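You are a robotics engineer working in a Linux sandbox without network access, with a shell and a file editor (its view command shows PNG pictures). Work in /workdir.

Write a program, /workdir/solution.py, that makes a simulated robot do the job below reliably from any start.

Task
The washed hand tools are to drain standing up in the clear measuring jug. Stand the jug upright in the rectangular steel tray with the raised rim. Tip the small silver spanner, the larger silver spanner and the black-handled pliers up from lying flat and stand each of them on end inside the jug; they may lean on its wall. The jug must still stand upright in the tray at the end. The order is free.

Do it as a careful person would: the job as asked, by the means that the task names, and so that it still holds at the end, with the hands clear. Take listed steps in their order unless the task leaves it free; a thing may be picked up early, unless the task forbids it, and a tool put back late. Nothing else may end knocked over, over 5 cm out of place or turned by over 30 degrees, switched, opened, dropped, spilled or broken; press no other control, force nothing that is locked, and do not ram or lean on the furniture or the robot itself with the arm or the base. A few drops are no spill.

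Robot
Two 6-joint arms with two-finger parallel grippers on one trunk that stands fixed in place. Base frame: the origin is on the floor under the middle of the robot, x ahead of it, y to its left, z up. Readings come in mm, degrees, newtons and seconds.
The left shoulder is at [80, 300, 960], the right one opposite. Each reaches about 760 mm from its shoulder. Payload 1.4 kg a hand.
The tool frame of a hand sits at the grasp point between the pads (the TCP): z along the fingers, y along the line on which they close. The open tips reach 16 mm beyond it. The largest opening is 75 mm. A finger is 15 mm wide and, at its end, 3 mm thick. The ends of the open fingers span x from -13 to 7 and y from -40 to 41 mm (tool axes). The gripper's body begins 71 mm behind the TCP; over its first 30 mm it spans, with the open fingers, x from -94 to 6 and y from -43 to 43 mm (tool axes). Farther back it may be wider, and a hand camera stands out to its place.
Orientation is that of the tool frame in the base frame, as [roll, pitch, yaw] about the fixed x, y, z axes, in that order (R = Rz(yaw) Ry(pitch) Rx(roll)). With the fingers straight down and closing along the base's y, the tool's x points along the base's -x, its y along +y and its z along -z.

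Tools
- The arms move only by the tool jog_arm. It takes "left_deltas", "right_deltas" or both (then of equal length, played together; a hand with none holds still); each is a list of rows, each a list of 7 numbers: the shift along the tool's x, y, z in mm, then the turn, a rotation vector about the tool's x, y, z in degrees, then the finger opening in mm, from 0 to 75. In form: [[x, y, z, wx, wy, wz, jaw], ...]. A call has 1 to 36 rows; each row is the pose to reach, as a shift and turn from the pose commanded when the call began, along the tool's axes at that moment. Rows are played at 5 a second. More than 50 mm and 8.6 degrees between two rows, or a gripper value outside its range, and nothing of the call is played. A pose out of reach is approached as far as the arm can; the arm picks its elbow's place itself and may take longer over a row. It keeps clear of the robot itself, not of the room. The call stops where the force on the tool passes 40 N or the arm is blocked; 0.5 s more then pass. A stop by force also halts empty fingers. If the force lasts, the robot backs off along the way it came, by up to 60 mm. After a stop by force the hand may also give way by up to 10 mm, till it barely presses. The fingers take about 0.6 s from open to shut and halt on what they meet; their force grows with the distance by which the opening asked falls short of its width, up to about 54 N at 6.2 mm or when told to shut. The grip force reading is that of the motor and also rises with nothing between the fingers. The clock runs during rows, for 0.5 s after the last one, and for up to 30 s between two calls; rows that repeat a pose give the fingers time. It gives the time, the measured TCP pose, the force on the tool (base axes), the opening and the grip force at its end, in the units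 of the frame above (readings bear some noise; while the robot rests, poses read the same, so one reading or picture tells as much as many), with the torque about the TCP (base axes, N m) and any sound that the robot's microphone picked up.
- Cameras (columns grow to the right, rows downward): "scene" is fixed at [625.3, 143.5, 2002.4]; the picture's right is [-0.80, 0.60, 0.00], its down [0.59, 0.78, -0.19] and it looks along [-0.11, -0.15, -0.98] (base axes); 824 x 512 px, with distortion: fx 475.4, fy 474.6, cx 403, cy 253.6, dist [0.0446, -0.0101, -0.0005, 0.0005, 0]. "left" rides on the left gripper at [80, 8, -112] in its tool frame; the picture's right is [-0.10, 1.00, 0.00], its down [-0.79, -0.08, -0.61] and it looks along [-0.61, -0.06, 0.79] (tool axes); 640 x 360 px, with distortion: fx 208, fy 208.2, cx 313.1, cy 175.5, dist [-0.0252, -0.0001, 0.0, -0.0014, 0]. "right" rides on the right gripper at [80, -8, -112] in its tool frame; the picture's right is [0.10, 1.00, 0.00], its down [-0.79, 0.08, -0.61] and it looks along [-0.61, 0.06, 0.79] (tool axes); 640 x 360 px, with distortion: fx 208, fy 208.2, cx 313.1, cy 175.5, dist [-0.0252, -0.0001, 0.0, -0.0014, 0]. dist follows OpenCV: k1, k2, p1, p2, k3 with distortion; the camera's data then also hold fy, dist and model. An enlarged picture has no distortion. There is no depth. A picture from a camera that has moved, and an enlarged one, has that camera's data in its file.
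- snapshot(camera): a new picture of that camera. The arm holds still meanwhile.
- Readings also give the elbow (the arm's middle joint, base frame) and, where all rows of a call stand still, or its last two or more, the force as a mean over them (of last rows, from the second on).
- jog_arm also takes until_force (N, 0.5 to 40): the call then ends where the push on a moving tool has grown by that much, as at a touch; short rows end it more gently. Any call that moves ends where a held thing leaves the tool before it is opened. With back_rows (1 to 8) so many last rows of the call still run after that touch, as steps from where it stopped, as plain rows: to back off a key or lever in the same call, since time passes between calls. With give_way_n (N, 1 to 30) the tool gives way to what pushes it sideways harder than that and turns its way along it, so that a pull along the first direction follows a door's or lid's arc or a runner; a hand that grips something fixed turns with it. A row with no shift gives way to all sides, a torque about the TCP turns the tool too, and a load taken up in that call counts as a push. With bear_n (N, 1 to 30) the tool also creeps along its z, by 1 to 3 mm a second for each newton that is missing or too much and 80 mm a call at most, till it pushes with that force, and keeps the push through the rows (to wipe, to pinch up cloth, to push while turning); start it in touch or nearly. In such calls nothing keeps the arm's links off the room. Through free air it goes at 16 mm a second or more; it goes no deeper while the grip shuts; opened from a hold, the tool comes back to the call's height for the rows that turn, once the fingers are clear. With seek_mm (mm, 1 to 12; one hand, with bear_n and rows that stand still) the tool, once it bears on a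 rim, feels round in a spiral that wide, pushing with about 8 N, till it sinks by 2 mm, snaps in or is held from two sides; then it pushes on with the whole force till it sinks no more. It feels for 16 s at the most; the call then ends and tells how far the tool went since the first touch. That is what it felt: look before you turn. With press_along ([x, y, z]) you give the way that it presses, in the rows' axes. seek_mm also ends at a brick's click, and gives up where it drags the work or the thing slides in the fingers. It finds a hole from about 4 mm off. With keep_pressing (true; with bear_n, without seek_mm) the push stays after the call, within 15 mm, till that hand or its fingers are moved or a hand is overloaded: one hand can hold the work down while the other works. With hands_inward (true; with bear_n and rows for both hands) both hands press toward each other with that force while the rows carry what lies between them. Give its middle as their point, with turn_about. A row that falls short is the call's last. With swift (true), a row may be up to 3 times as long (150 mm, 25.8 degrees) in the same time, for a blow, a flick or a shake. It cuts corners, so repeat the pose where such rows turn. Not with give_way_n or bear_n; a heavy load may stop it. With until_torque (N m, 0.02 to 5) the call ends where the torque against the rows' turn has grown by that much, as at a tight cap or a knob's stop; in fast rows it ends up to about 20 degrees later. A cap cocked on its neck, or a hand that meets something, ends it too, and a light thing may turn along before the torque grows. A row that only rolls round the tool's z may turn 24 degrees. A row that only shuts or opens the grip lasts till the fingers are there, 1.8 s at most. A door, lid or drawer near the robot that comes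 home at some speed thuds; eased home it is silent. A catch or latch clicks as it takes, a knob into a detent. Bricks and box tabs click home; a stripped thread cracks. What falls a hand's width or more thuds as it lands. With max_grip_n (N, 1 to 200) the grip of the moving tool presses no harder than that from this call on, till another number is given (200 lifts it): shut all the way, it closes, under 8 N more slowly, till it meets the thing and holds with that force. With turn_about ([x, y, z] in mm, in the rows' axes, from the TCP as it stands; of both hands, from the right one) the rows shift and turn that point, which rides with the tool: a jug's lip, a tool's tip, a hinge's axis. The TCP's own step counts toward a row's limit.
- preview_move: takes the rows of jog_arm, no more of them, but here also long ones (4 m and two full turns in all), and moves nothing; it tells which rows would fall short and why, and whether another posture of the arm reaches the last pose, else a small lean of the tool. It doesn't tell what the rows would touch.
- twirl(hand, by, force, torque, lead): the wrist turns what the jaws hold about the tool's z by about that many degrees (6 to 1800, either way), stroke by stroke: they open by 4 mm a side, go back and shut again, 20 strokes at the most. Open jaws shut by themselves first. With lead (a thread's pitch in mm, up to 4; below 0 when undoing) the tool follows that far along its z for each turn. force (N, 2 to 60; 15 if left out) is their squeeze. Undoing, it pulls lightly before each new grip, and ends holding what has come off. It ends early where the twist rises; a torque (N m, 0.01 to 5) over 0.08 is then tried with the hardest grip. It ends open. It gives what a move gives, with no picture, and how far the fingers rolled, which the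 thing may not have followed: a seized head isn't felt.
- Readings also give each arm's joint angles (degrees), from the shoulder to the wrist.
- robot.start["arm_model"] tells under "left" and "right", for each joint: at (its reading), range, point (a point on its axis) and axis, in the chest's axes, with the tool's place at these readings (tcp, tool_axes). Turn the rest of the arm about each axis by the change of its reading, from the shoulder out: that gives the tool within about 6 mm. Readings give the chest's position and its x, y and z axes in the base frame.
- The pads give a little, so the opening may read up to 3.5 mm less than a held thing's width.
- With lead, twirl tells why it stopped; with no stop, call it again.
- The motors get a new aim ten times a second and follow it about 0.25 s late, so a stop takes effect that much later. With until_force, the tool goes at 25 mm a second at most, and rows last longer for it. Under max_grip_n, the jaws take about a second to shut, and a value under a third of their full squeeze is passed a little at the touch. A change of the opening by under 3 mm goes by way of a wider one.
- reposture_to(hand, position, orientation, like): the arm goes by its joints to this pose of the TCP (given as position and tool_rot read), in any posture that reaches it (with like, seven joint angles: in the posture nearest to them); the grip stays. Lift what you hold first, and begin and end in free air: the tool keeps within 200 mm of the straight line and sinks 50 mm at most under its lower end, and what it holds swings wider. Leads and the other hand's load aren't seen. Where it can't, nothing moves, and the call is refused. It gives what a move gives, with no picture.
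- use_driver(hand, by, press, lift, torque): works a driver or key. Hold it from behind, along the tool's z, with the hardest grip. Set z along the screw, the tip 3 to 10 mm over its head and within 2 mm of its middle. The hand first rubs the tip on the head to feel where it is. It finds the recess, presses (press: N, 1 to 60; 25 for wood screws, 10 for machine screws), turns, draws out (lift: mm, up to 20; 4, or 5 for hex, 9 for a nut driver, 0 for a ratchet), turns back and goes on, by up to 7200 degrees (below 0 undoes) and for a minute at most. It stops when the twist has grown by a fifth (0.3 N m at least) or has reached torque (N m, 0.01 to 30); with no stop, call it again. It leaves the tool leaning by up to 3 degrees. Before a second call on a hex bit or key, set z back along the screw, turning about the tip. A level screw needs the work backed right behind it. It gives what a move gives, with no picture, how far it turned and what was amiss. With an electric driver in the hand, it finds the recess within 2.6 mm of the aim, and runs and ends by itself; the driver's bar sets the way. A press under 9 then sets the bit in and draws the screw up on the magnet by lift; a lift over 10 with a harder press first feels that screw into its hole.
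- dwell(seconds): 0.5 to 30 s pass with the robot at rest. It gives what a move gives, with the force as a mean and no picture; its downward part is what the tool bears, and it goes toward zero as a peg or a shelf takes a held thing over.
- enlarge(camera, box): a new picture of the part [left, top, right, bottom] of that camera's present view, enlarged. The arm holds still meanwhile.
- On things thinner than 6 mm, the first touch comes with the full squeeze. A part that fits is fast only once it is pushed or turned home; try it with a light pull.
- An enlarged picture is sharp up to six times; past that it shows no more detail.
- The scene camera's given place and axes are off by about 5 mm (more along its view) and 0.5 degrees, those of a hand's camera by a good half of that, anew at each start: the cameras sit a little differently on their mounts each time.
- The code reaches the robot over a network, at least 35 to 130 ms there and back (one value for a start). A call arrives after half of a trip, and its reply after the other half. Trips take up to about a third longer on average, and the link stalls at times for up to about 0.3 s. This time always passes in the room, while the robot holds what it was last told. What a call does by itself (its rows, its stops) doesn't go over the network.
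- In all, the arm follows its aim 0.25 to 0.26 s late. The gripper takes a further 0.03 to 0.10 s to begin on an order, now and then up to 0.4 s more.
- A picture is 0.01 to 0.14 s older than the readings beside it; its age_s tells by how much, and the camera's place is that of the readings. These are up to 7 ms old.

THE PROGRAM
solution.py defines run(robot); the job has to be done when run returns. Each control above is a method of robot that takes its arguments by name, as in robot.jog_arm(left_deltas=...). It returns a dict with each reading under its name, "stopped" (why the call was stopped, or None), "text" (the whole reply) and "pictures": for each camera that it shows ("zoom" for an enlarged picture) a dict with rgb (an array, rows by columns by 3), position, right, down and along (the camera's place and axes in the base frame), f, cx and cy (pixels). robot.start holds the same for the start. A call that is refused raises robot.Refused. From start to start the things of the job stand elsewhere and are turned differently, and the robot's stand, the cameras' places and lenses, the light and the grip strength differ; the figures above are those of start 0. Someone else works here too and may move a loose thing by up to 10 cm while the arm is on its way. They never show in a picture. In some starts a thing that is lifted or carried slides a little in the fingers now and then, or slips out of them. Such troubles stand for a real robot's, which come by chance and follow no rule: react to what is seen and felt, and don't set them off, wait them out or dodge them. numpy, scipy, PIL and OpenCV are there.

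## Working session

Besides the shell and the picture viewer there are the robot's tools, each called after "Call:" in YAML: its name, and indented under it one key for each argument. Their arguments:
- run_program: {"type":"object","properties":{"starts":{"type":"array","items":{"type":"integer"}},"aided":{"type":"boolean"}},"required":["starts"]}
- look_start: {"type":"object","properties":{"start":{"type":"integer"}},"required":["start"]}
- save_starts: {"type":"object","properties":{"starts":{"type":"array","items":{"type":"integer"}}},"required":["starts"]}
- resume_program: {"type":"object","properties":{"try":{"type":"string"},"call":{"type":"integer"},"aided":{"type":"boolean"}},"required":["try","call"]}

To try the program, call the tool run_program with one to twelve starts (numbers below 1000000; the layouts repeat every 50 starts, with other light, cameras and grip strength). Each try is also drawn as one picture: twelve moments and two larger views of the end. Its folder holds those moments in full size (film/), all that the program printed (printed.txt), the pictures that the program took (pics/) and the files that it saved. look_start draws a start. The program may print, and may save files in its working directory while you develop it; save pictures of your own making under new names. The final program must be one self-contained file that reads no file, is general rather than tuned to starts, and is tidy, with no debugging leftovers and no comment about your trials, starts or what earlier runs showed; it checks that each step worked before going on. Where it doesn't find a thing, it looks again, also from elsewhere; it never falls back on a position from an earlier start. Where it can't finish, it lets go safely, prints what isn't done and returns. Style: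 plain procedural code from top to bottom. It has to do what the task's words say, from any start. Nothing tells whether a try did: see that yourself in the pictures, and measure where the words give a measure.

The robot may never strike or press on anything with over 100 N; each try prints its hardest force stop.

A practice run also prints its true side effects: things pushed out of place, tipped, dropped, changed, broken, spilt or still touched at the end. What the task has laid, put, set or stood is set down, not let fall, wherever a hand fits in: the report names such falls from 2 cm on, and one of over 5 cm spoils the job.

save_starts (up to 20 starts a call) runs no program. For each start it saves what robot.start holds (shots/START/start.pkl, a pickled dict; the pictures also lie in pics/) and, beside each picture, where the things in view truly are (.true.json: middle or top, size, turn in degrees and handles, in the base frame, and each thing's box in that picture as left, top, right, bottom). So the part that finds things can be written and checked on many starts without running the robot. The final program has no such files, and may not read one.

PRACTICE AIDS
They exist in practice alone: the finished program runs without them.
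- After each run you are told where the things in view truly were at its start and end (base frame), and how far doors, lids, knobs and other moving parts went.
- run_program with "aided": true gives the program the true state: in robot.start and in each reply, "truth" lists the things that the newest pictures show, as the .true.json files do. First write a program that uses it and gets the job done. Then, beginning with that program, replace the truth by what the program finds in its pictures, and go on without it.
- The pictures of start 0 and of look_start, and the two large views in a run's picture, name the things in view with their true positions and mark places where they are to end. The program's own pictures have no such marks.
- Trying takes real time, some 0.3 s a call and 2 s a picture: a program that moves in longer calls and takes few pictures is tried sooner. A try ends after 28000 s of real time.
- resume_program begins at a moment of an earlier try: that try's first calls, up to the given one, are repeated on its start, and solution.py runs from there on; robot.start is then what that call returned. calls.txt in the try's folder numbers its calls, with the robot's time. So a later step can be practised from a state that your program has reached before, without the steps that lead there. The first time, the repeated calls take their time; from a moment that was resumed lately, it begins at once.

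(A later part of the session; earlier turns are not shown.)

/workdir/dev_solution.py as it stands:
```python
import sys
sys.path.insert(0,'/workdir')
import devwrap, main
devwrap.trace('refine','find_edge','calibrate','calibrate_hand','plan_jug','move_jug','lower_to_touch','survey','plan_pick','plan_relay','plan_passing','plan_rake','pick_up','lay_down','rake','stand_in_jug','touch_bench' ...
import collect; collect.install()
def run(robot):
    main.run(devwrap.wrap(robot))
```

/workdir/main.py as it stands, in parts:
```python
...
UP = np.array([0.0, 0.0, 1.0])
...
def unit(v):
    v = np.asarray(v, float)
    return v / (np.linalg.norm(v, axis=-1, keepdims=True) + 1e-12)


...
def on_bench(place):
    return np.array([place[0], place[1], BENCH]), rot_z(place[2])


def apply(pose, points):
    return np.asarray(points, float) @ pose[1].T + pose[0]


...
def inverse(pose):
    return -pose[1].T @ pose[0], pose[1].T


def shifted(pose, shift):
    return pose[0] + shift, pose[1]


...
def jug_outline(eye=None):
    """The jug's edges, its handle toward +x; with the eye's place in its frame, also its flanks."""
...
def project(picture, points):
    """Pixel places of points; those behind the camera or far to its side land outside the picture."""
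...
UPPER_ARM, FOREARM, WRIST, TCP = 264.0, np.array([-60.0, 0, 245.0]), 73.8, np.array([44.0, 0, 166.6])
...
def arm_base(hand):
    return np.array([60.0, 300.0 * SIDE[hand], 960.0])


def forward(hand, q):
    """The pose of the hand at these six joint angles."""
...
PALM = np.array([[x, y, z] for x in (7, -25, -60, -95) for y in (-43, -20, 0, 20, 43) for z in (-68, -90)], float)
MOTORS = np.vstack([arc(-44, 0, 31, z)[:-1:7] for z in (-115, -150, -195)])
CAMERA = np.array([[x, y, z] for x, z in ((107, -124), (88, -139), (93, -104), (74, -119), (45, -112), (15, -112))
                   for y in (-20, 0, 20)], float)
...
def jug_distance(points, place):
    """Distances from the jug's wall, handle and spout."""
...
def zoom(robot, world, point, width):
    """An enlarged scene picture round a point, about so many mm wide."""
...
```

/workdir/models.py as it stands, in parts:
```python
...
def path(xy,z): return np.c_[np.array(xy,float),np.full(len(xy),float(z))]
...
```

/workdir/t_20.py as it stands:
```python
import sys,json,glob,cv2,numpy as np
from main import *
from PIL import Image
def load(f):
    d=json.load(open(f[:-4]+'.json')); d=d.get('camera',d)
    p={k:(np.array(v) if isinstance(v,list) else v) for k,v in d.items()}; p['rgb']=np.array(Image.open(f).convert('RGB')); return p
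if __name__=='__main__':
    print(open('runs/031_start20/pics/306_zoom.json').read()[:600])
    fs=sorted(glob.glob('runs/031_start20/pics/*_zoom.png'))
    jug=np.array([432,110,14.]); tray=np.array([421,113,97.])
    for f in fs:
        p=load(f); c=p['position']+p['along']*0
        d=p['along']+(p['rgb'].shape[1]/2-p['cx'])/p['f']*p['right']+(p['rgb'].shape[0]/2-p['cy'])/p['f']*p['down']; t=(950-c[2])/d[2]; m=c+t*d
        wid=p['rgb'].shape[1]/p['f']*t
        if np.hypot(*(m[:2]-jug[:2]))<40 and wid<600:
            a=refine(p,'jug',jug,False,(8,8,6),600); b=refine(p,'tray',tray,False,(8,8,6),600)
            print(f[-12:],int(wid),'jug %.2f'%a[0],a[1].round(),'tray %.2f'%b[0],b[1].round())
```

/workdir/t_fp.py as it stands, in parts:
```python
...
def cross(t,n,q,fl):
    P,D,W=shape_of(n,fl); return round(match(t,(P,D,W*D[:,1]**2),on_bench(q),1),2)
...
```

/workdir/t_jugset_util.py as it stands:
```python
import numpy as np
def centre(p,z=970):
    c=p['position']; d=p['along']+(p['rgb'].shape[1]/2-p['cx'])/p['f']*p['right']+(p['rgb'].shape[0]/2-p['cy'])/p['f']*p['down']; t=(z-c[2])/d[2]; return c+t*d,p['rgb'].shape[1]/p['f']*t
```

```bash
cd /workdir && python - <<'E'
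L=[l.split() for l in open('runs/033_start29/calls.txt')]
o=[]
for a,b in zip(L,L[1:]):
    if 205<=int(b[0])<=262: o.append(f"{b[0]}{b[3][0] if b[3]!='snapshot' else 'S'}:{float(b[1])-float(a[1]):.1f}")
print(' '.join(o))
E
n=$(grep -n "^find_edge" runs/034_start28/log.txt | head -1 | cut -d: -f1); sed -n "$n,+32p" runs/034_start28/log.txt | grep -v "enlarge" | cut -c1-130
```

```text
205j:2.5 206S:0.1 207j:2.3 208j:0.8 209j:0.7 210j:0.8 211j:0.7 212j:0.7 213j:0.8 214j:1.1 215j:2.4 216j:5.7 217j:2.6 218r:0.7 219j:5.7 220r:0.7 221e:0.1 222e:0.4 223e:0.6 224e:0.5 225e:0.9 226j:5.3 227d:1.1 228S:0.0 229j:5.8 230j:2.5 231S:0.1 232j:2.3 233j:0.8 234j:0.7 235j:0.8 236j:0.7 237j:0.7 238j:0.8 239j:0.7 240j:0.8 241j:0.7 242j:1.1 243j:2.8 244j:5.8 245j:2.5 246r:0.7 247j:5.6 248r:0.7 249e:0.1 250e:0.4 251e:0.5 252e:0.4 253j:6.9 254S:0.0 255j:2.5 256j:0.7 257j:0.8 258j:0.7 259j:0.7 260j:0.8 261j:0.7 262j:0.8
find_edge((pic,pic,pic,pic)) -> 374.00 [0.3s]
survey() -> None [4.4s]
look_around({right:right,left:left}) -> None [0.0s]
  #17 t16.6 r n27 err [-2. -1.6 -0.3] [ 0.1 0.1 -0.4] at [ 436. -308.5 1131.5] F[-2.9, -2.2, -2.3] w75.0/75 g0.0 
  #18 t20.5 r n17 err [ 0.7 -4.1 0.4] [-0.1 -0.2 -0.4] at [ 387.9  19.2 1123.8] F[-3.2, -3.8, -4.2] w75.0/75 g0.1 
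  #19 snapshot right jug[597,-146,972]y-143t0z900 small[436,445,903]y-36t1z899 large[530,400,904]y-90t1z898 pliers[631,394,905]y71
  #20 t25.5 r n22 err [-2.2 -1.7 3.1] [ 0.2 -0.3 0.2] at [ 387.6  51.5 1095.1] F[1.9, 1.2, 3.1] w75.0/75 g0.1 
  #21 snapshot right jug[597,-146,972]y-143t0z900 small[436,445,903]y-36t1z899 large[530,400,904]y-90t1z898 pliers[631,394,905]y71
  #22 t30.6 r n22 err [-1.2 -2.8 5.5] [ 0.4 -0.5 -0.1] at [ 359.2  45.4 1129. ] F[1.1, 1.5, 3.7] w75.0/75 g0.0 
  #23 snapshot right jug[597,-146,972]y-143t0z900 small[436,445,903]y-36t1z899 large[530,400,904]y-90t1z898 pliers[631,394,905]y71
  #24 t37.0 r n29 err [-0.5 0.5 1.6] [-0.3 -0.2 -0.2] at [ 150. -548.1 1087.7] F[-2.5, 2.4, -4.0] w75.0/75 g0.1 
  #25 reposture_to 
refine(pic tray [477.8 146.9 94.3] False (5,5,4) 300) -> (0.89,[477.1 147.2 93.9]) [0.1s]
refine(pic tray [477.8 146.9 94.3] False (16,16,12) 2500) -> (0.94,[481.8 150.5 94. ]) [0.3s]
refine(pic jug [ 609.4 -135.3 216.9] False (5,5,4) 300) -> (0.63,[ 609.5 -135.3 216.9]) [0.1s]
refine(pic jug [ 609.4 -135.3 216.9] False (16,16,12) 2500) -> (0.63,[ 609.5 -135.3 216.9]) [0.4s]
refine(pic large spanner [536.1 408.2 269.5] False (5,5,4) 300) -> (0.81,[536.1 408.3 269.5]) [0.1s]
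refine(pic large spanner [536.1 408.2 269.5] False (16,16,12) 2500) -> (0.81,[536.1 408.2 269.5]) [0.4s]
refine(pic small spanner [440.7 453.8 323.3] False (5,5,4) 300) -> (0.82,[440.6 453.8 323.3]) [0.1s]
refine(pic small spanner [440.7 453.8 323.3] False (16,16,12) 2500) -> (0.82,[440.6 453.7 323.3]) [0.3s]
refine(pic pliers [656.8 396.3 70.6] False (5,5,4) 300) -> (0.80,[656.8 396.3 70.6]) [0.1s]
refine(pic pliers [656.8 396.3 70.6] False (16,16,12) 2500) -> (0.80,[656.8 396.3 70.6]) [0.4s]
survey() -> None [2.4s]
  #31 t46.1 r n26 err [-1.2 -1.1 0.1] [ 0.3 0. -0.4] at [ 444.6 -180.8 1152. ] F[-2.1, -0.9, -1.6] w75.0/75 g0.0 
  #32 t49.3 r n13 err [-0.7 -0.4 4.4] [ 0.4 -0.4 -0.2] at [ 377.2  25.5 1122.1] F[2.8, 2.9, 4.7] w75.0/75 g0.1 
  #33 snapshot right jug[597,-146,972]y-143t0z900 small[436,445,903]y-36t1z899 large[530,400,904]y-90t1z898 pliers[631,394,905]y71
  #34 t53.9 r n20 err [-2.2 0.2 1.5] [ 0.1 -0.3 0.7] at [ 369.3  38.8 1122.1] F[-2.1, -2.1, -2.2] w75.0/75 g0.1 
  #35 snapshot right jug[597,-146,972]y-143t0z900 small[436,445,903]y-36t1z899 large[530,400,904]y-90t1z898 pliers[631,394,905]y71
```

```bash
cd /workdir && cat > solution.py <<'E'
def run(robot):
    s = robot.start
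    print({k: s[k] for k in s if k.startswith('left_') and 'elbow' not in k}, s['stopped'] if 'stopped' in s else '')
    print(s.get('text', '')[:300])
    import numpy as np
    from PIL import Image
    Image.fromarray(robot.snapshot(camera='left')['pictures']['left']['rgb']).save('own_left.png')
E
```

```text
(no output)
```

Call:
resume_program:
  try: "033_start29"
  call: 214
  aided: true

```text
start 29: the program ran to its end; ended at 304 s after 1 calls; force stops 0; side effects: oil jug is still touched; picture: runs/035_start29/film.png
truly, at the start (base frame, mm): measuring jug middle [612.0, -339.0, 972.0], turned 179.0 degrees; drying tray top [599.0, 94.0, 901.0], turned 124.0 degrees; spanner middle [505.0, 339.0, 903.0], turned -81.0 degrees; oil jug top [627.0, -339.0, 904.0], turned 179.0 degrees; spanner middle [630.0, 350.0, 904.0], turned -90.0 degrees; circlip pliers middle [707.0, 448.0, 905.0], turned 95.0 degrees; drying tray middle [599.0, 94.0, 909.0], turned 124.0 degrees; pliers handle middle [739.0, 432.0, 906.0], turned to -0.0 degrees (shut 0.0, open 14.0); spanners drawer middle [660.0, -300.0, 740.0], slid to 0.0 (shut 0.0, open 400.0); cross screwdriver middle [680.0, -430.0, 730.0], turned -90.0 degrees; bearings drawer middle [660.0, -300.0, 624.0], slid to 0.0 (shut 0.0, open 400.0)
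truly, at the end (base frame, mm): measuring jug middle [603.0, 85.0, 977.0], turned -76.0 degrees; drying tray top [599.0, 94.0, 901.0], turned 124.0 degrees; spanner middle [631.0, 93.0, 976.0], turned 170.0 degrees; oil jug top [600.0, 99.0, 908.0], turned -76.0 degrees; spanner middle [504.0, 348.0, 904.0], turned -89.0 degrees; circlip pliers middle [707.0, 448.0, 905.0], turned 95.0 degrees; drying tray middle [599.0, 94.0, 909.0], turned 124.0 degrees; pliers handle middle [739.0, 432.0, 906.0], turned to -0.0 degrees (shut 0.0, open 14.0); neutral switch middle [839.0, 154.0, 910.0], turned -135.0 degrees; pump drive gear middle [861.0, 204.0, 907.0], turned -96.0 degrees; pump ring gear middle [866.0, 204.0, 907.0], turned -95.0 degrees; breather middle [842.0, 133.0, 907.0], turned 37.0 degrees; washer middle [840.0, 112.0, 901.0], turned -90.0 degrees; cap nut middle [843.0, 98.0, 904.0], turned -90.0 degrees; nut middle [856.0, 109.0, 903.0], turned -80.0 degrees; shift arm middle [880.0, 121.0, 908.0], turned -109.0 degrees
truly, parts that move: pliers handle turns from 0 (shut) to 14 (open) degrees: -0 at the start, -0 to -0 on the way, -0 at the end; spanners drawer slides from 0 (shut) to 400 (open) mm: 0 at the start, 0 to 0 on the way, 0 at the end; bearings drawer slides from 0 (shut) to 400 (open) mm: 0 at the start, 0 to 0 on the way, 0 at the end; bolted input shaft turns from 0 (shut) to 360 (open) degrees: 0 at the start, 0 to 0 on the way, 0 at the end; bolt shank slides from 0 (shut) to 42 (open) mm: 0 at the start, 0 to 0 on the way, 0 at the end; outer mounting bolt turns from 0 (shut) to 9474 (open) degrees: 0 at the start, 0 to 0 on the way, 0 at the end; inner mounting bolt turns from 0 (shut) to 14283 (open) degrees: 0 at the start, 0 to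 0 on the way, 0 at the end; bolt shank slides from 0 (shut) to 63 (open) mm: 0 at the start, 0 to 0 on the way, 0 at the end
{'left_position': [513.9, 293.8, 934.7], 'left_tool_rot': [173.2, -20.8, 93.4], 'left_force': [2.2, 0.5, 4.8], 'left_mean force': [2.24, 0.12, 5.58], 'left_moment': [-0.08, -0.27, -0.02], 'left_grip_width': 0.0, 'left_gripper_force': 43.0, 'left_joint angles': [13.7, 43.0, 0.0, 62.1, 74.3, 111.9, -74.3]} None
clock: 304.3
left_position: [513.9, 293.8, 934.7]
left_tool_rot: [173.2, -20.8, 93.4]
left_force: [2.2, 0.5, 4.8]
left_mean force: [2.24, 0.12, 5.58]
left_moment: [-0.08, -0.27, -0.02]
left_grip_width: 0.0
left_gripper_force: 43.0
left_joint angles: [13.7, 43.0, 0.0, 62.1, 74.3, 111.9, -74.3]
left_e
```

Call:
resume_program:
  try: "033_start29"
  call: 241
  aided: true

```text
start 29: the program ran to its end; ended at 348 s after 1 calls; force stops 0; side effects: spanner is still touched; oil jug is still touched; picture: runs/036_start29/film.png
truly, at the start (base frame, mm): measuring jug middle [612.0, -339.0, 972.0], turned 179.0 degrees; drying tray top [599.0, 94.0, 901.0], turned 124.0 degrees; spanner middle [505.0, 339.0, 903.0], turned -81.0 degrees; oil jug top [627.0, -339.0, 904.0], turned 179.0 degrees; spanner middle [630.0, 350.0, 904.0], turned -90.0 degrees; circlip pliers middle [707.0, 448.0, 905.0], turned 95.0 degrees; drying tray middle [599.0, 94.0, 909.0], turned 124.0 degrees; pliers handle middle [739.0, 432.0, 906.0], turned to -0.0 degrees (shut 0.0, open 14.0); spanners drawer middle [660.0, -300.0, 740.0], slid to 0.0 (shut 0.0, open 400.0); cross screwdriver middle [680.0, -430.0, 730.0], turned -90.0 degrees; bearings drawer middle [660.0, -300.0, 624.0], slid to 0.0 (shut 0.0, open 400.0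)
truly, at the end (base frame, mm): measuring jug middle [606.0, 84.0, 976.0], turned -76.0 degrees; drying tray top [599.0, 94.0, 901.0], turned 124.0 degrees; spanner middle [634.0, 92.0, 976.0], turned 170.0 degrees; oil jug top [602.0, 98.0, 908.0], turned -76.0 degrees; spanner middle [504.0, 348.0, 904.0], turned -89.0 degrees; circlip pliers middle [707.0, 448.0, 905.0], turned 95.0 degrees; drying tray middle [599.0, 94.0, 909.0], turned 124.0 degrees; pliers handle middle [739.0, 432.0, 906.0], turned to -0.0 degrees (shut 0.0, open 14.0); neutral switch middle [839.0, 154.0, 910.0], turned -135.0 degrees; pump drive gear middle [861.0, 204.0, 907.0], turned -96.0 degrees; pump ring gear middle [866.0, 204.0, 907.0], turned -95.0 degrees; breather middle [842.0, 133.0, 907.0], turned 37.0 degrees; washer middle [840.0, 112.0, 901.0], turned -90.0 degrees; cap nut middle [843.0, 98.0, 904.0], turned -90.0 degrees; nut middle [856.0, 109.0, 903.0], turned -80.0 degrees; shift arm middle [880.0, 121.0, 908.0], turned -109.0 degrees
truly, parts that move: pliers handle turns from 0 (shut) to 14 (open) degrees: -0 at the start, -0 to -0 on the way, -0 at the end; spanners drawer slides from 0 (shut) to 400 (open) mm: 0 at the start, 0 to 0 on the way, 0 at the end; bearings drawer slides from 0 (shut) to 400 (open) mm: 0 at the start, 0 to 0 on the way, 0 at the end
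{'left_position': [513.4, 295.6, 920.8], 'left_tool_rot': [175.6, -15.7, 94.0], 'left_force': [5.8, -1.0, 6.6], 'left_moment': [-0.1, -0.03, 0.03], 'left_grip_width': 37.9, 'left_gripper_force': 0.2, 'left_joint angles': [11.7, 44.2, 0.0, 61.1, 74.7, 106.3, -74.9]} None
clock: 348.4
left_position: [513.4, 295.6, 920.8]
left_tool_rot: [175.6, -15.7, 94.0]
left_force: [5.8, -1.0, 6.6]
left_moment: [-0.1, -0.03, 0.03]
left_grip_width: 37.9
left_gripper_force: 0.2
left_joint angles: [11.7, 44.2, 0.0, 61.1, 74.7, 106.3, -74.9]
left_elbow: [260.4, 259.3, 1148.6]
right_po
```

```bash
cd /workdir && cat > solution.py <<'E'
def run(robot):
    import numpy as np, pickle, sys
    sys.path.insert(0, '/workdir')
    import main
    sc = robot.snapshot(camera='scene')['pictures']['scene']
    z = main.zoom(robot, {'scene': sc}, np.array([540., 200, 1020]), 480)
    r = robot.snapshot(camera='right')
    zr = robot.enlarge(camera='right', box=[160, 0, 480, 180])['pictures']['zoom']
    pickle.dump((z, r['pictures']['right'], zr, {k: v for k, v in r.items() if k not in ('pictures', 'truth')}), open('touch.pkl', 'wb'))
E
```

```text
(no output)
```

Call:
resume_program:
  try: "033_start29"
  call: 214
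  aided: true

```text
start 29: the program ran to its end; ended at 305 s after 4 calls; force stops 0; side effects: oil jug is still touched; picture: runs/037_start29/film.png
truly, at the start (base frame, mm): measuring jug middle [612.0, -339.0, 972.0], turned 179.0 degrees; drying tray top [599.0, 94.0, 901.0], turned 124.0 degrees; spanner middle [505.0, 339.0, 903.0], turned -81.0 degrees; oil jug top [627.0, -339.0, 904.0], turned 179.0 degrees; spanner middle [630.0, 350.0, 904.0], turned -90.0 degrees; circlip pliers middle [707.0, 448.0, 905.0], turned 95.0 degrees; drying tray middle [599.0, 94.0, 909.0], turned 124.0 degrees; pliers handle middle [739.0, 432.0, 906.0], turned to -0.0 degrees (shut 0.0, open 14.0); spanners drawer middle [660.0, -300.0, 740.0], slid to 0.0 (shut 0.0, open 400.0); cross screwdriver middle [680.0, -430.0, 730.0], turned -90.0 degrees; bearings drawer middle [660.0, -300.0, 624.0], slid to 0.0 (shut 0.0, open 400.0)
truly, at the end (base frame, mm): measuring jug middle [603.0, 85.0, 977.0], turned -76.0 degrees; drying tray top [599.0, 94.0, 901.0], turned 124.0 degrees; spanner middle [631.0, 93.0, 976.0], turned 170.0 degrees; oil jug top [600.0, 99.0, 908.0], turned -76.0 degrees; spanner middle [504.0, 348.0, 904.0], turned -89.0 degrees; circlip pliers middle [707.0, 448.0, 905.0], turned 95.0 degrees; drying tray middle [599.0, 94.0, 909.0], turned 124.0 degrees; pliers handle middle [739.0, 432.0, 906.0], turned to -0.0 degrees (shut 0.0, open 14.0); neutral switch middle [839.0, 154.0, 910.0], turned -135.0 degrees; pump drive gear middle [861.0, 204.0, 907.0], turned -96.0 degrees; pump ring gear middle [866.0, 204.0, 907.0], turned -95.0 degrees; breather middle [842.0, 133.0, 907.0], turned 37.0 degrees; washer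 middle [840.0, 112.0, 901.0], turned -90.0 degrees; cap nut middle [843.0, 98.0, 904.0], turned -90.0 degrees; nut middle [856.0, 109.0, 903.0], turned -80.0 degrees; shift arm middle [880.0, 121.0, 908.0], turned -109.0 degrees
truly, parts that move: pliers handle turns from 0 (shut) to 14 (open) degrees: -0 at the start, -0 to -0 on the way, -0 at the end; spanners drawer slides from 0 (shut) to 400 (open) mm: 0 at the start, 0 to 0 on the way, 0 at the end; bearings drawer slides from 0 (shut) to 400 (open) mm: 0 at the start, 0 to 0 on the way, 0 at the end
```

```bash
cd /workdir && cp dev_solution.py solution.py && python - <<'E'
from t_20 import *
import pickle
z,rp,zr,r=pickle.load(open('runs/037_start29/touch.pkl','rb'))
q=np.delete(np.array(r['left_joint angles']),2); P=forward('left',q); P=shifted(P,np.array([-3-4,5+10,-2]))
im=np.clip(z['rgb']*1.7,0,255).astype(np.uint8).copy()
for pts,c in ((PALM,(255,0,0)),(MOTORS,(0,255,0))):
    for u,v in project(z,apply(P,pts)): cv2.circle(im,(int(u),int(v)),2,c,-1)
b=np.clip(rp['rgb']*1.7,0,255).astype(np.uint8).copy()
P0=forward('left',q)
for pts,c in ((PALM,(255,0,0)),(MOTORS,(0,255,0))):
    for u,v in project(rp,apply(P0,pts)+[-3,-10,0]): cv2.circle(b,(int(u),int(v)),1,c,-1)
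b=cv2.resize(b[20:275,100:512],(824,511),interpolation=cv2.INTER_CUBIC)
Image.fromarray(np.hstack([im,b])).save('/tmp/a.png')
jug=np.array([600,99,-76.]); P=shifted(P0,np.array([-3+4,5-12,-2]))
for n,pts in (('palm',PALM),('mot',MOTORS),('cam',CAMERA)): print(n,jug_distance(apply(P,pts),jug).min())
print('wrist',apply(P,-TCP), 'rim nearest in tool frame')
rim=apply(on_bench(jug),jug_outline()[0])+4*UP; rim=rim[rim[:,2]>1030]; t=apply(inverse(P),rim); d=np.linalg.norm(t-(-TCP),axis=1); print(t[d.argsort()[:3]].round(),d.min())
E
```

```text
Traceback (most recent call last):
  File "<stdin>", line 4, in <module>
KeyError: 'left_joint angles'
```

View /tmp/a.png

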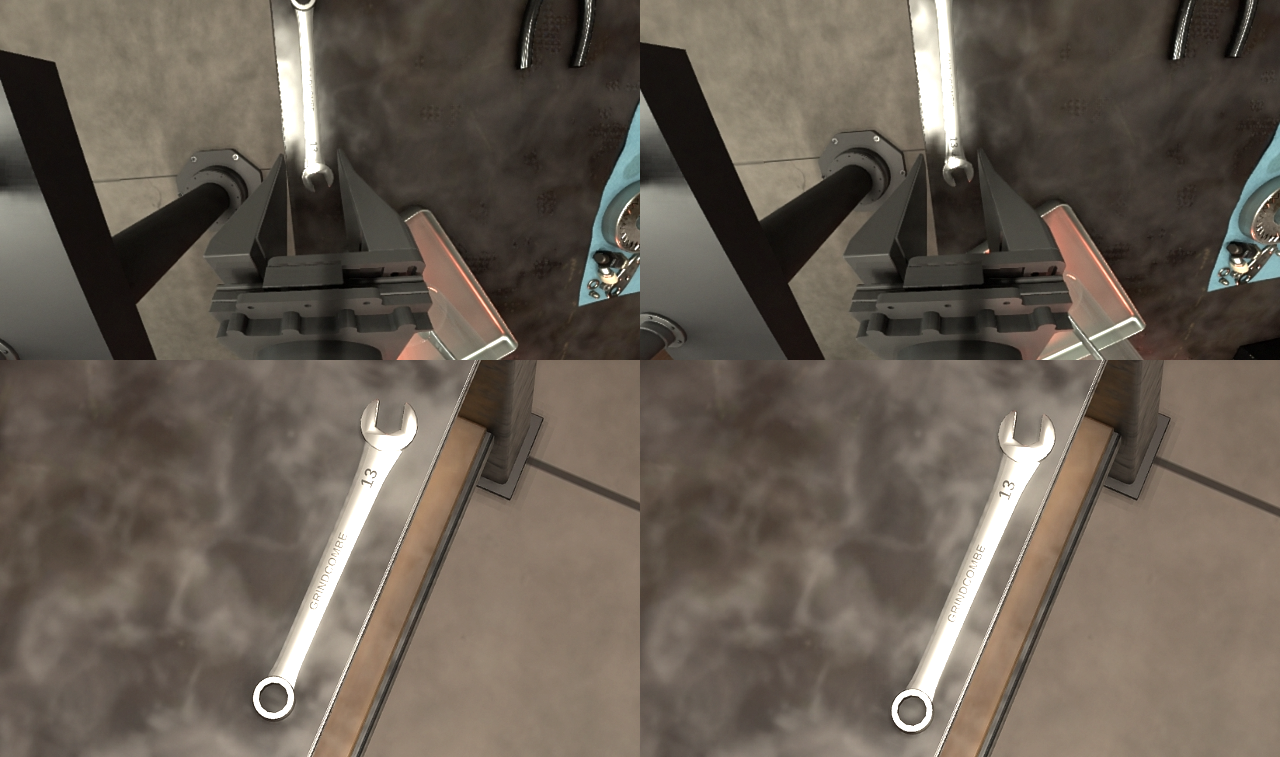

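```bash
cd /workdir && cat > t_touch.py <<'E'
from t_20 import *
import pickle
z,rp,zr,r=pickle.load(open('runs/037_start29/touch.pkl','rb'))
q=np.array([13.7, 43.0, 62.1, 74.3, 111.9, -74.3])+[-0.3,-0.1,-0.3,0.2,1.1,-0.2]; P0=forward('left',q); P=shifted(P0,np.array([-3,5,-2]))
im=np.clip(z['rgb']*1.7,0,255).astype(np.uint8).copy()
for pts,c in ((PALM,(255,0,0)),(MOTORS,(0,255,0))):
    for u,v in project(z,apply(P,pts)): cv2.circle(im,(int(u),int(v)),2,c,-1)
b=np.clip(rp['rgb']*1.7,0,255).astype(np.uint8).copy()
for pts,c in ((PALM,(255,0,0)),(MOTORS,(0,255,0))):
    for u,v in project(rp,apply(P0,pts)+[0,-10,0]): cv2.circle(b,(int(u),int(v)),1,c,-1)
b=cv2.resize(b[0:255,60:472],(824,511),interpolation=cv2.INTER_CUBIC)
Image.fromarray(np.hstack([im,b])).save('/tmp/b.png')
jug=np.array([600-4,99+12,-76.])
for n,pts in (('palm',PALM),('mot',MOTORS),('cam',CAMERA)): print(n,jug_distance(apply(P,pts),jug).min())
print('wrist',apply(P,-TCP), 'rim nearest in tool frame')
rim=apply(on_bench(jug),jug_outline()[0])+4*UP; rim=rim[rim[:,2]>1030]; t=apply(inverse(P),rim); d=np.linalg.norm(t-(-TCP),axis=1); print(t[d.argsort()[:3]].round(),d.min())
E
python t_touch.py
```

```text
palm 29.112204297325334
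mot 42.214956752296615
cam 108.10685027365305
wrist [ 497.61571572  200.03053    1073.46388775] rim nearest in tool frame
[[ -98.   55. -154.]
 [-101.   52. -155.]
 [ -95.   57. -152.]] 78.03771827366418
```

View /tmp/b.png

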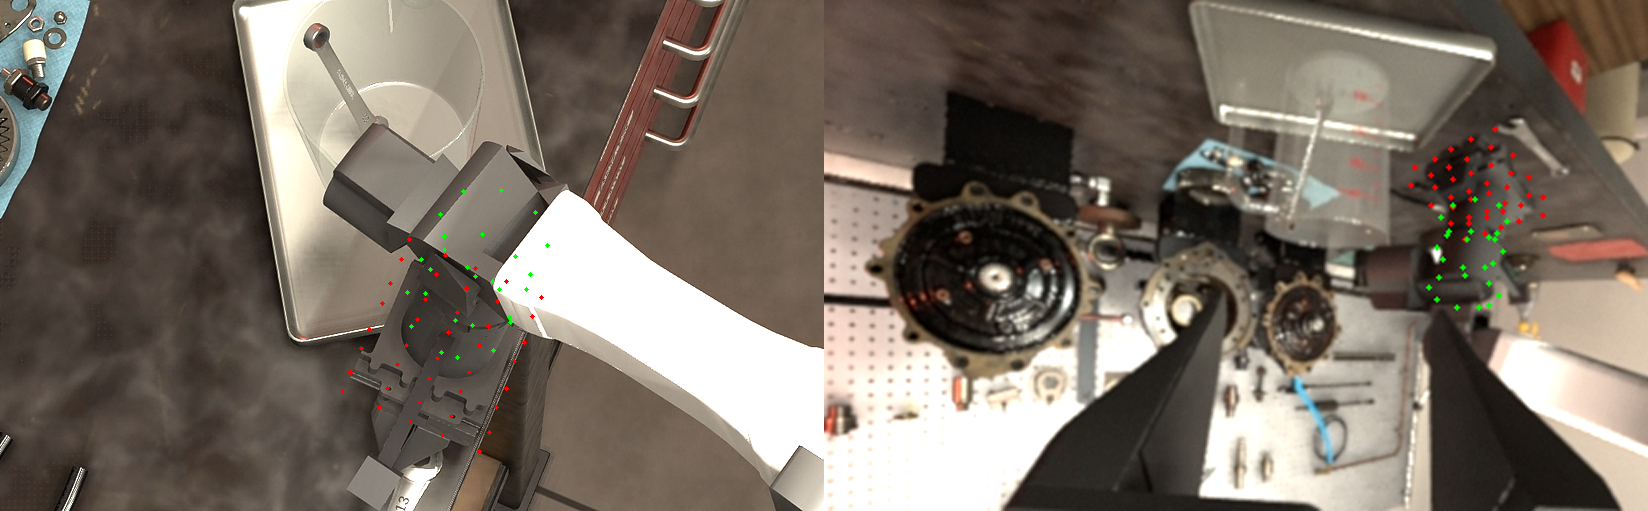

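```bash
cd /workdir && python - <<'E'
from t_20 import *
import os
from t_jugset_util import centre
ims=[]
for r,j in (('033_start28',(478,155)),('033_start26',(605,52)),('033_start27',(500,-104))):
    fs=sorted(glob.glob(f'runs/{r}/pics/*_zoom.png'),key=lambda f:int(os.path.basename(f).split('_')[0]))
    for f in fs[::-1]:
        p=load(f); m,w=centre(p)
        if abs(w-402)<25 and np.hypot(*(m[:2]-j))<35: ims.append(p['rgb'][40:471,190:634]); break
Image.fromarray(np.clip(np.hstack(ims)*1.25,0,255).astype(np.uint8)).save('/tmp/c.png')
for qq,jug in (([13.7, 43.0, 62.1, 74.3, 111.9, -74.3],(596,111,-76.)),([11.7, 44.2, 61.1, 74.7, 106.3, -74.9],(598,110,-76.))):
    P=shifted(forward('left',np.array(qq)+[-0.3,-0.1,-0.3,0.2,1.1,-0.2]),np.array([-3,5,-2]))
    wrist=apply(P,-TCP); ac=unit(np.cross(UP,wrist-arm_base('left'))); out=unit(np.cross(P[1][:,2],ac)); F=wrist,np.c_[ac,np.cross(out,ac),out]
    rim=apply(on_bench(np.array(jug)),jug_outline()[0])+5*UP; rim=rim[rim[:,2]>1044]; t=apply(inverse(F),rim); t=t[(np.abs(t[:,0])<45)&(t[:,2]<105)]; print(t[::2].round().astype(int).tolist())
E
```

```text
[[-3, -26, 104], [-1, -26, 97], [0, -26, 89], [-2, -26, 81], [-9, -26, 77], [-16, -26, 73], [-23, -26, 70], [-30, -26, 67], [-38, -26, 63], [-45, -26, 60]]
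[[-23, -20, 103], [-21, -20, 95], [-20, -20, 88], [-22, -20, 80], [-28, -20, 75], [-35, -20, 72], [-42, -20, 68]]
```

View /tmp/c.png

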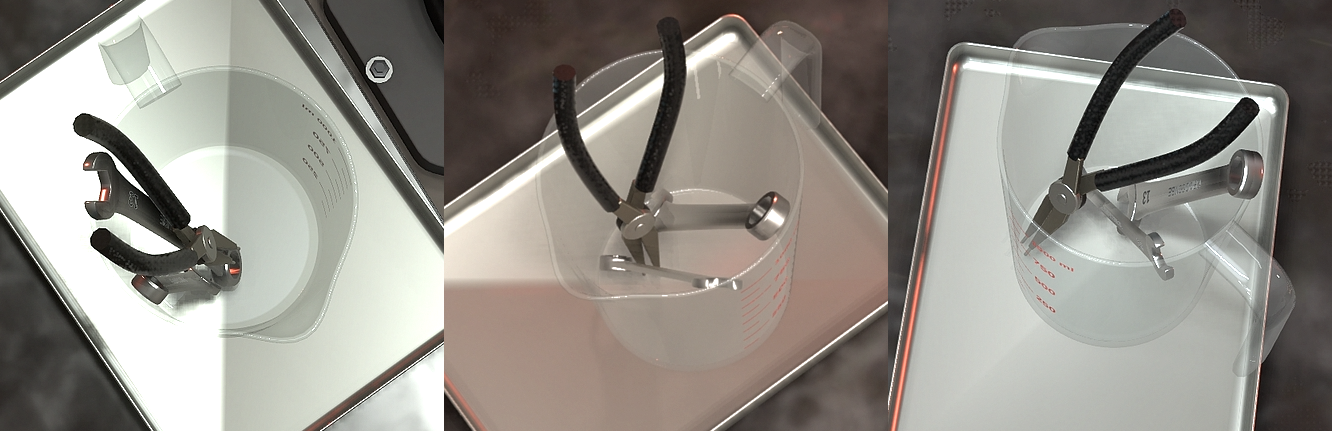

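```bash
cd /workdir; ls; wc -l src/*; cat build.sh; cat sub.py; cat dev_solution.py
```

```text
__pycache__
build.sh
collect.py
dev.py
dev_solution.py
devwrap.py
exp_rake.py
fit1.py
fit2.py
fit3.py
hi.py
keep
kin.py
lg.py
main.py
manh.py
models.py
mv.py
pics
runs
shots
solution.py
src
src_v1
src_v2
src_v3
src_v4
src_v5
src_v6
start0
sub.py
summ.py
t_20.py
t_after.py
t_cal.py
t_cal2.py
t_cal3.py
t_droop.py
t_edge.py
t_find.py
t_fp.py
t_hang.py
t_hang2.py
t_hang3.py
t_hang4.py
t_hang5.py
t_hang6.py
t_hang7.py
t_held.py
t_held2.py
t_jt.py
t_jug.py
t_jug2.py
t_jugfalse.py
t_jugglob.py
t_jugprof.py
t_jugscale.py
t_jugset.py
t_jugset_util.py
t_jugvar.py
t_plan.py
t_rake.py
t_reach.py
t_rk3.py
t_side.py
t_stress.py
t_tilts.py
t_tools.py
t_toolscale.py
t_touch.py
t_up.py
  185 src/p1.py
  145 src/p2.py
  176 src/p3.py
  236 src/p4.py
  281 src/p5.py
  120 src/p6.py
  262 src/p7.py
  172 src/p8.py
   92 src/p9.py
 1669 total
cd /workdir; cat src/p*.py > main.py
def sub(f,a,b):
    f='/workdir/src/'+f+'.py'; s=open(f).read(); assert s.count(a)==1,(f,a,s.count(a)); open(f,'w').write(s.replace(a,b))
def between(f,a,b,new):
    f='/workdir/src/'+f+'.py'; s=open(f).read(); i=s.index(a); j=s.index(b,i+1) if b else len(s); open(f,'w').write(s[:i]+new+s[j:])
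import sys
sys.path.insert(0,'/workdir')
import devwrap, main
devwrap.trace('refine','find_edge','calibrate','calibrate_hand','plan_jug','move_jug','lower_to_touch','survey','plan_pick','plan_relay','plan_passing','plan_rake','pick_up','lay_down','rake','stand_in_jug','touch_bench','seen_from_hand','still_there','change_in_jug','lower_into_jug','put_in_jug','look_around','carry_jug','best_find')
import collect; collect.install()
def run(robot):
    main.run(devwrap.wrap(robot))
```

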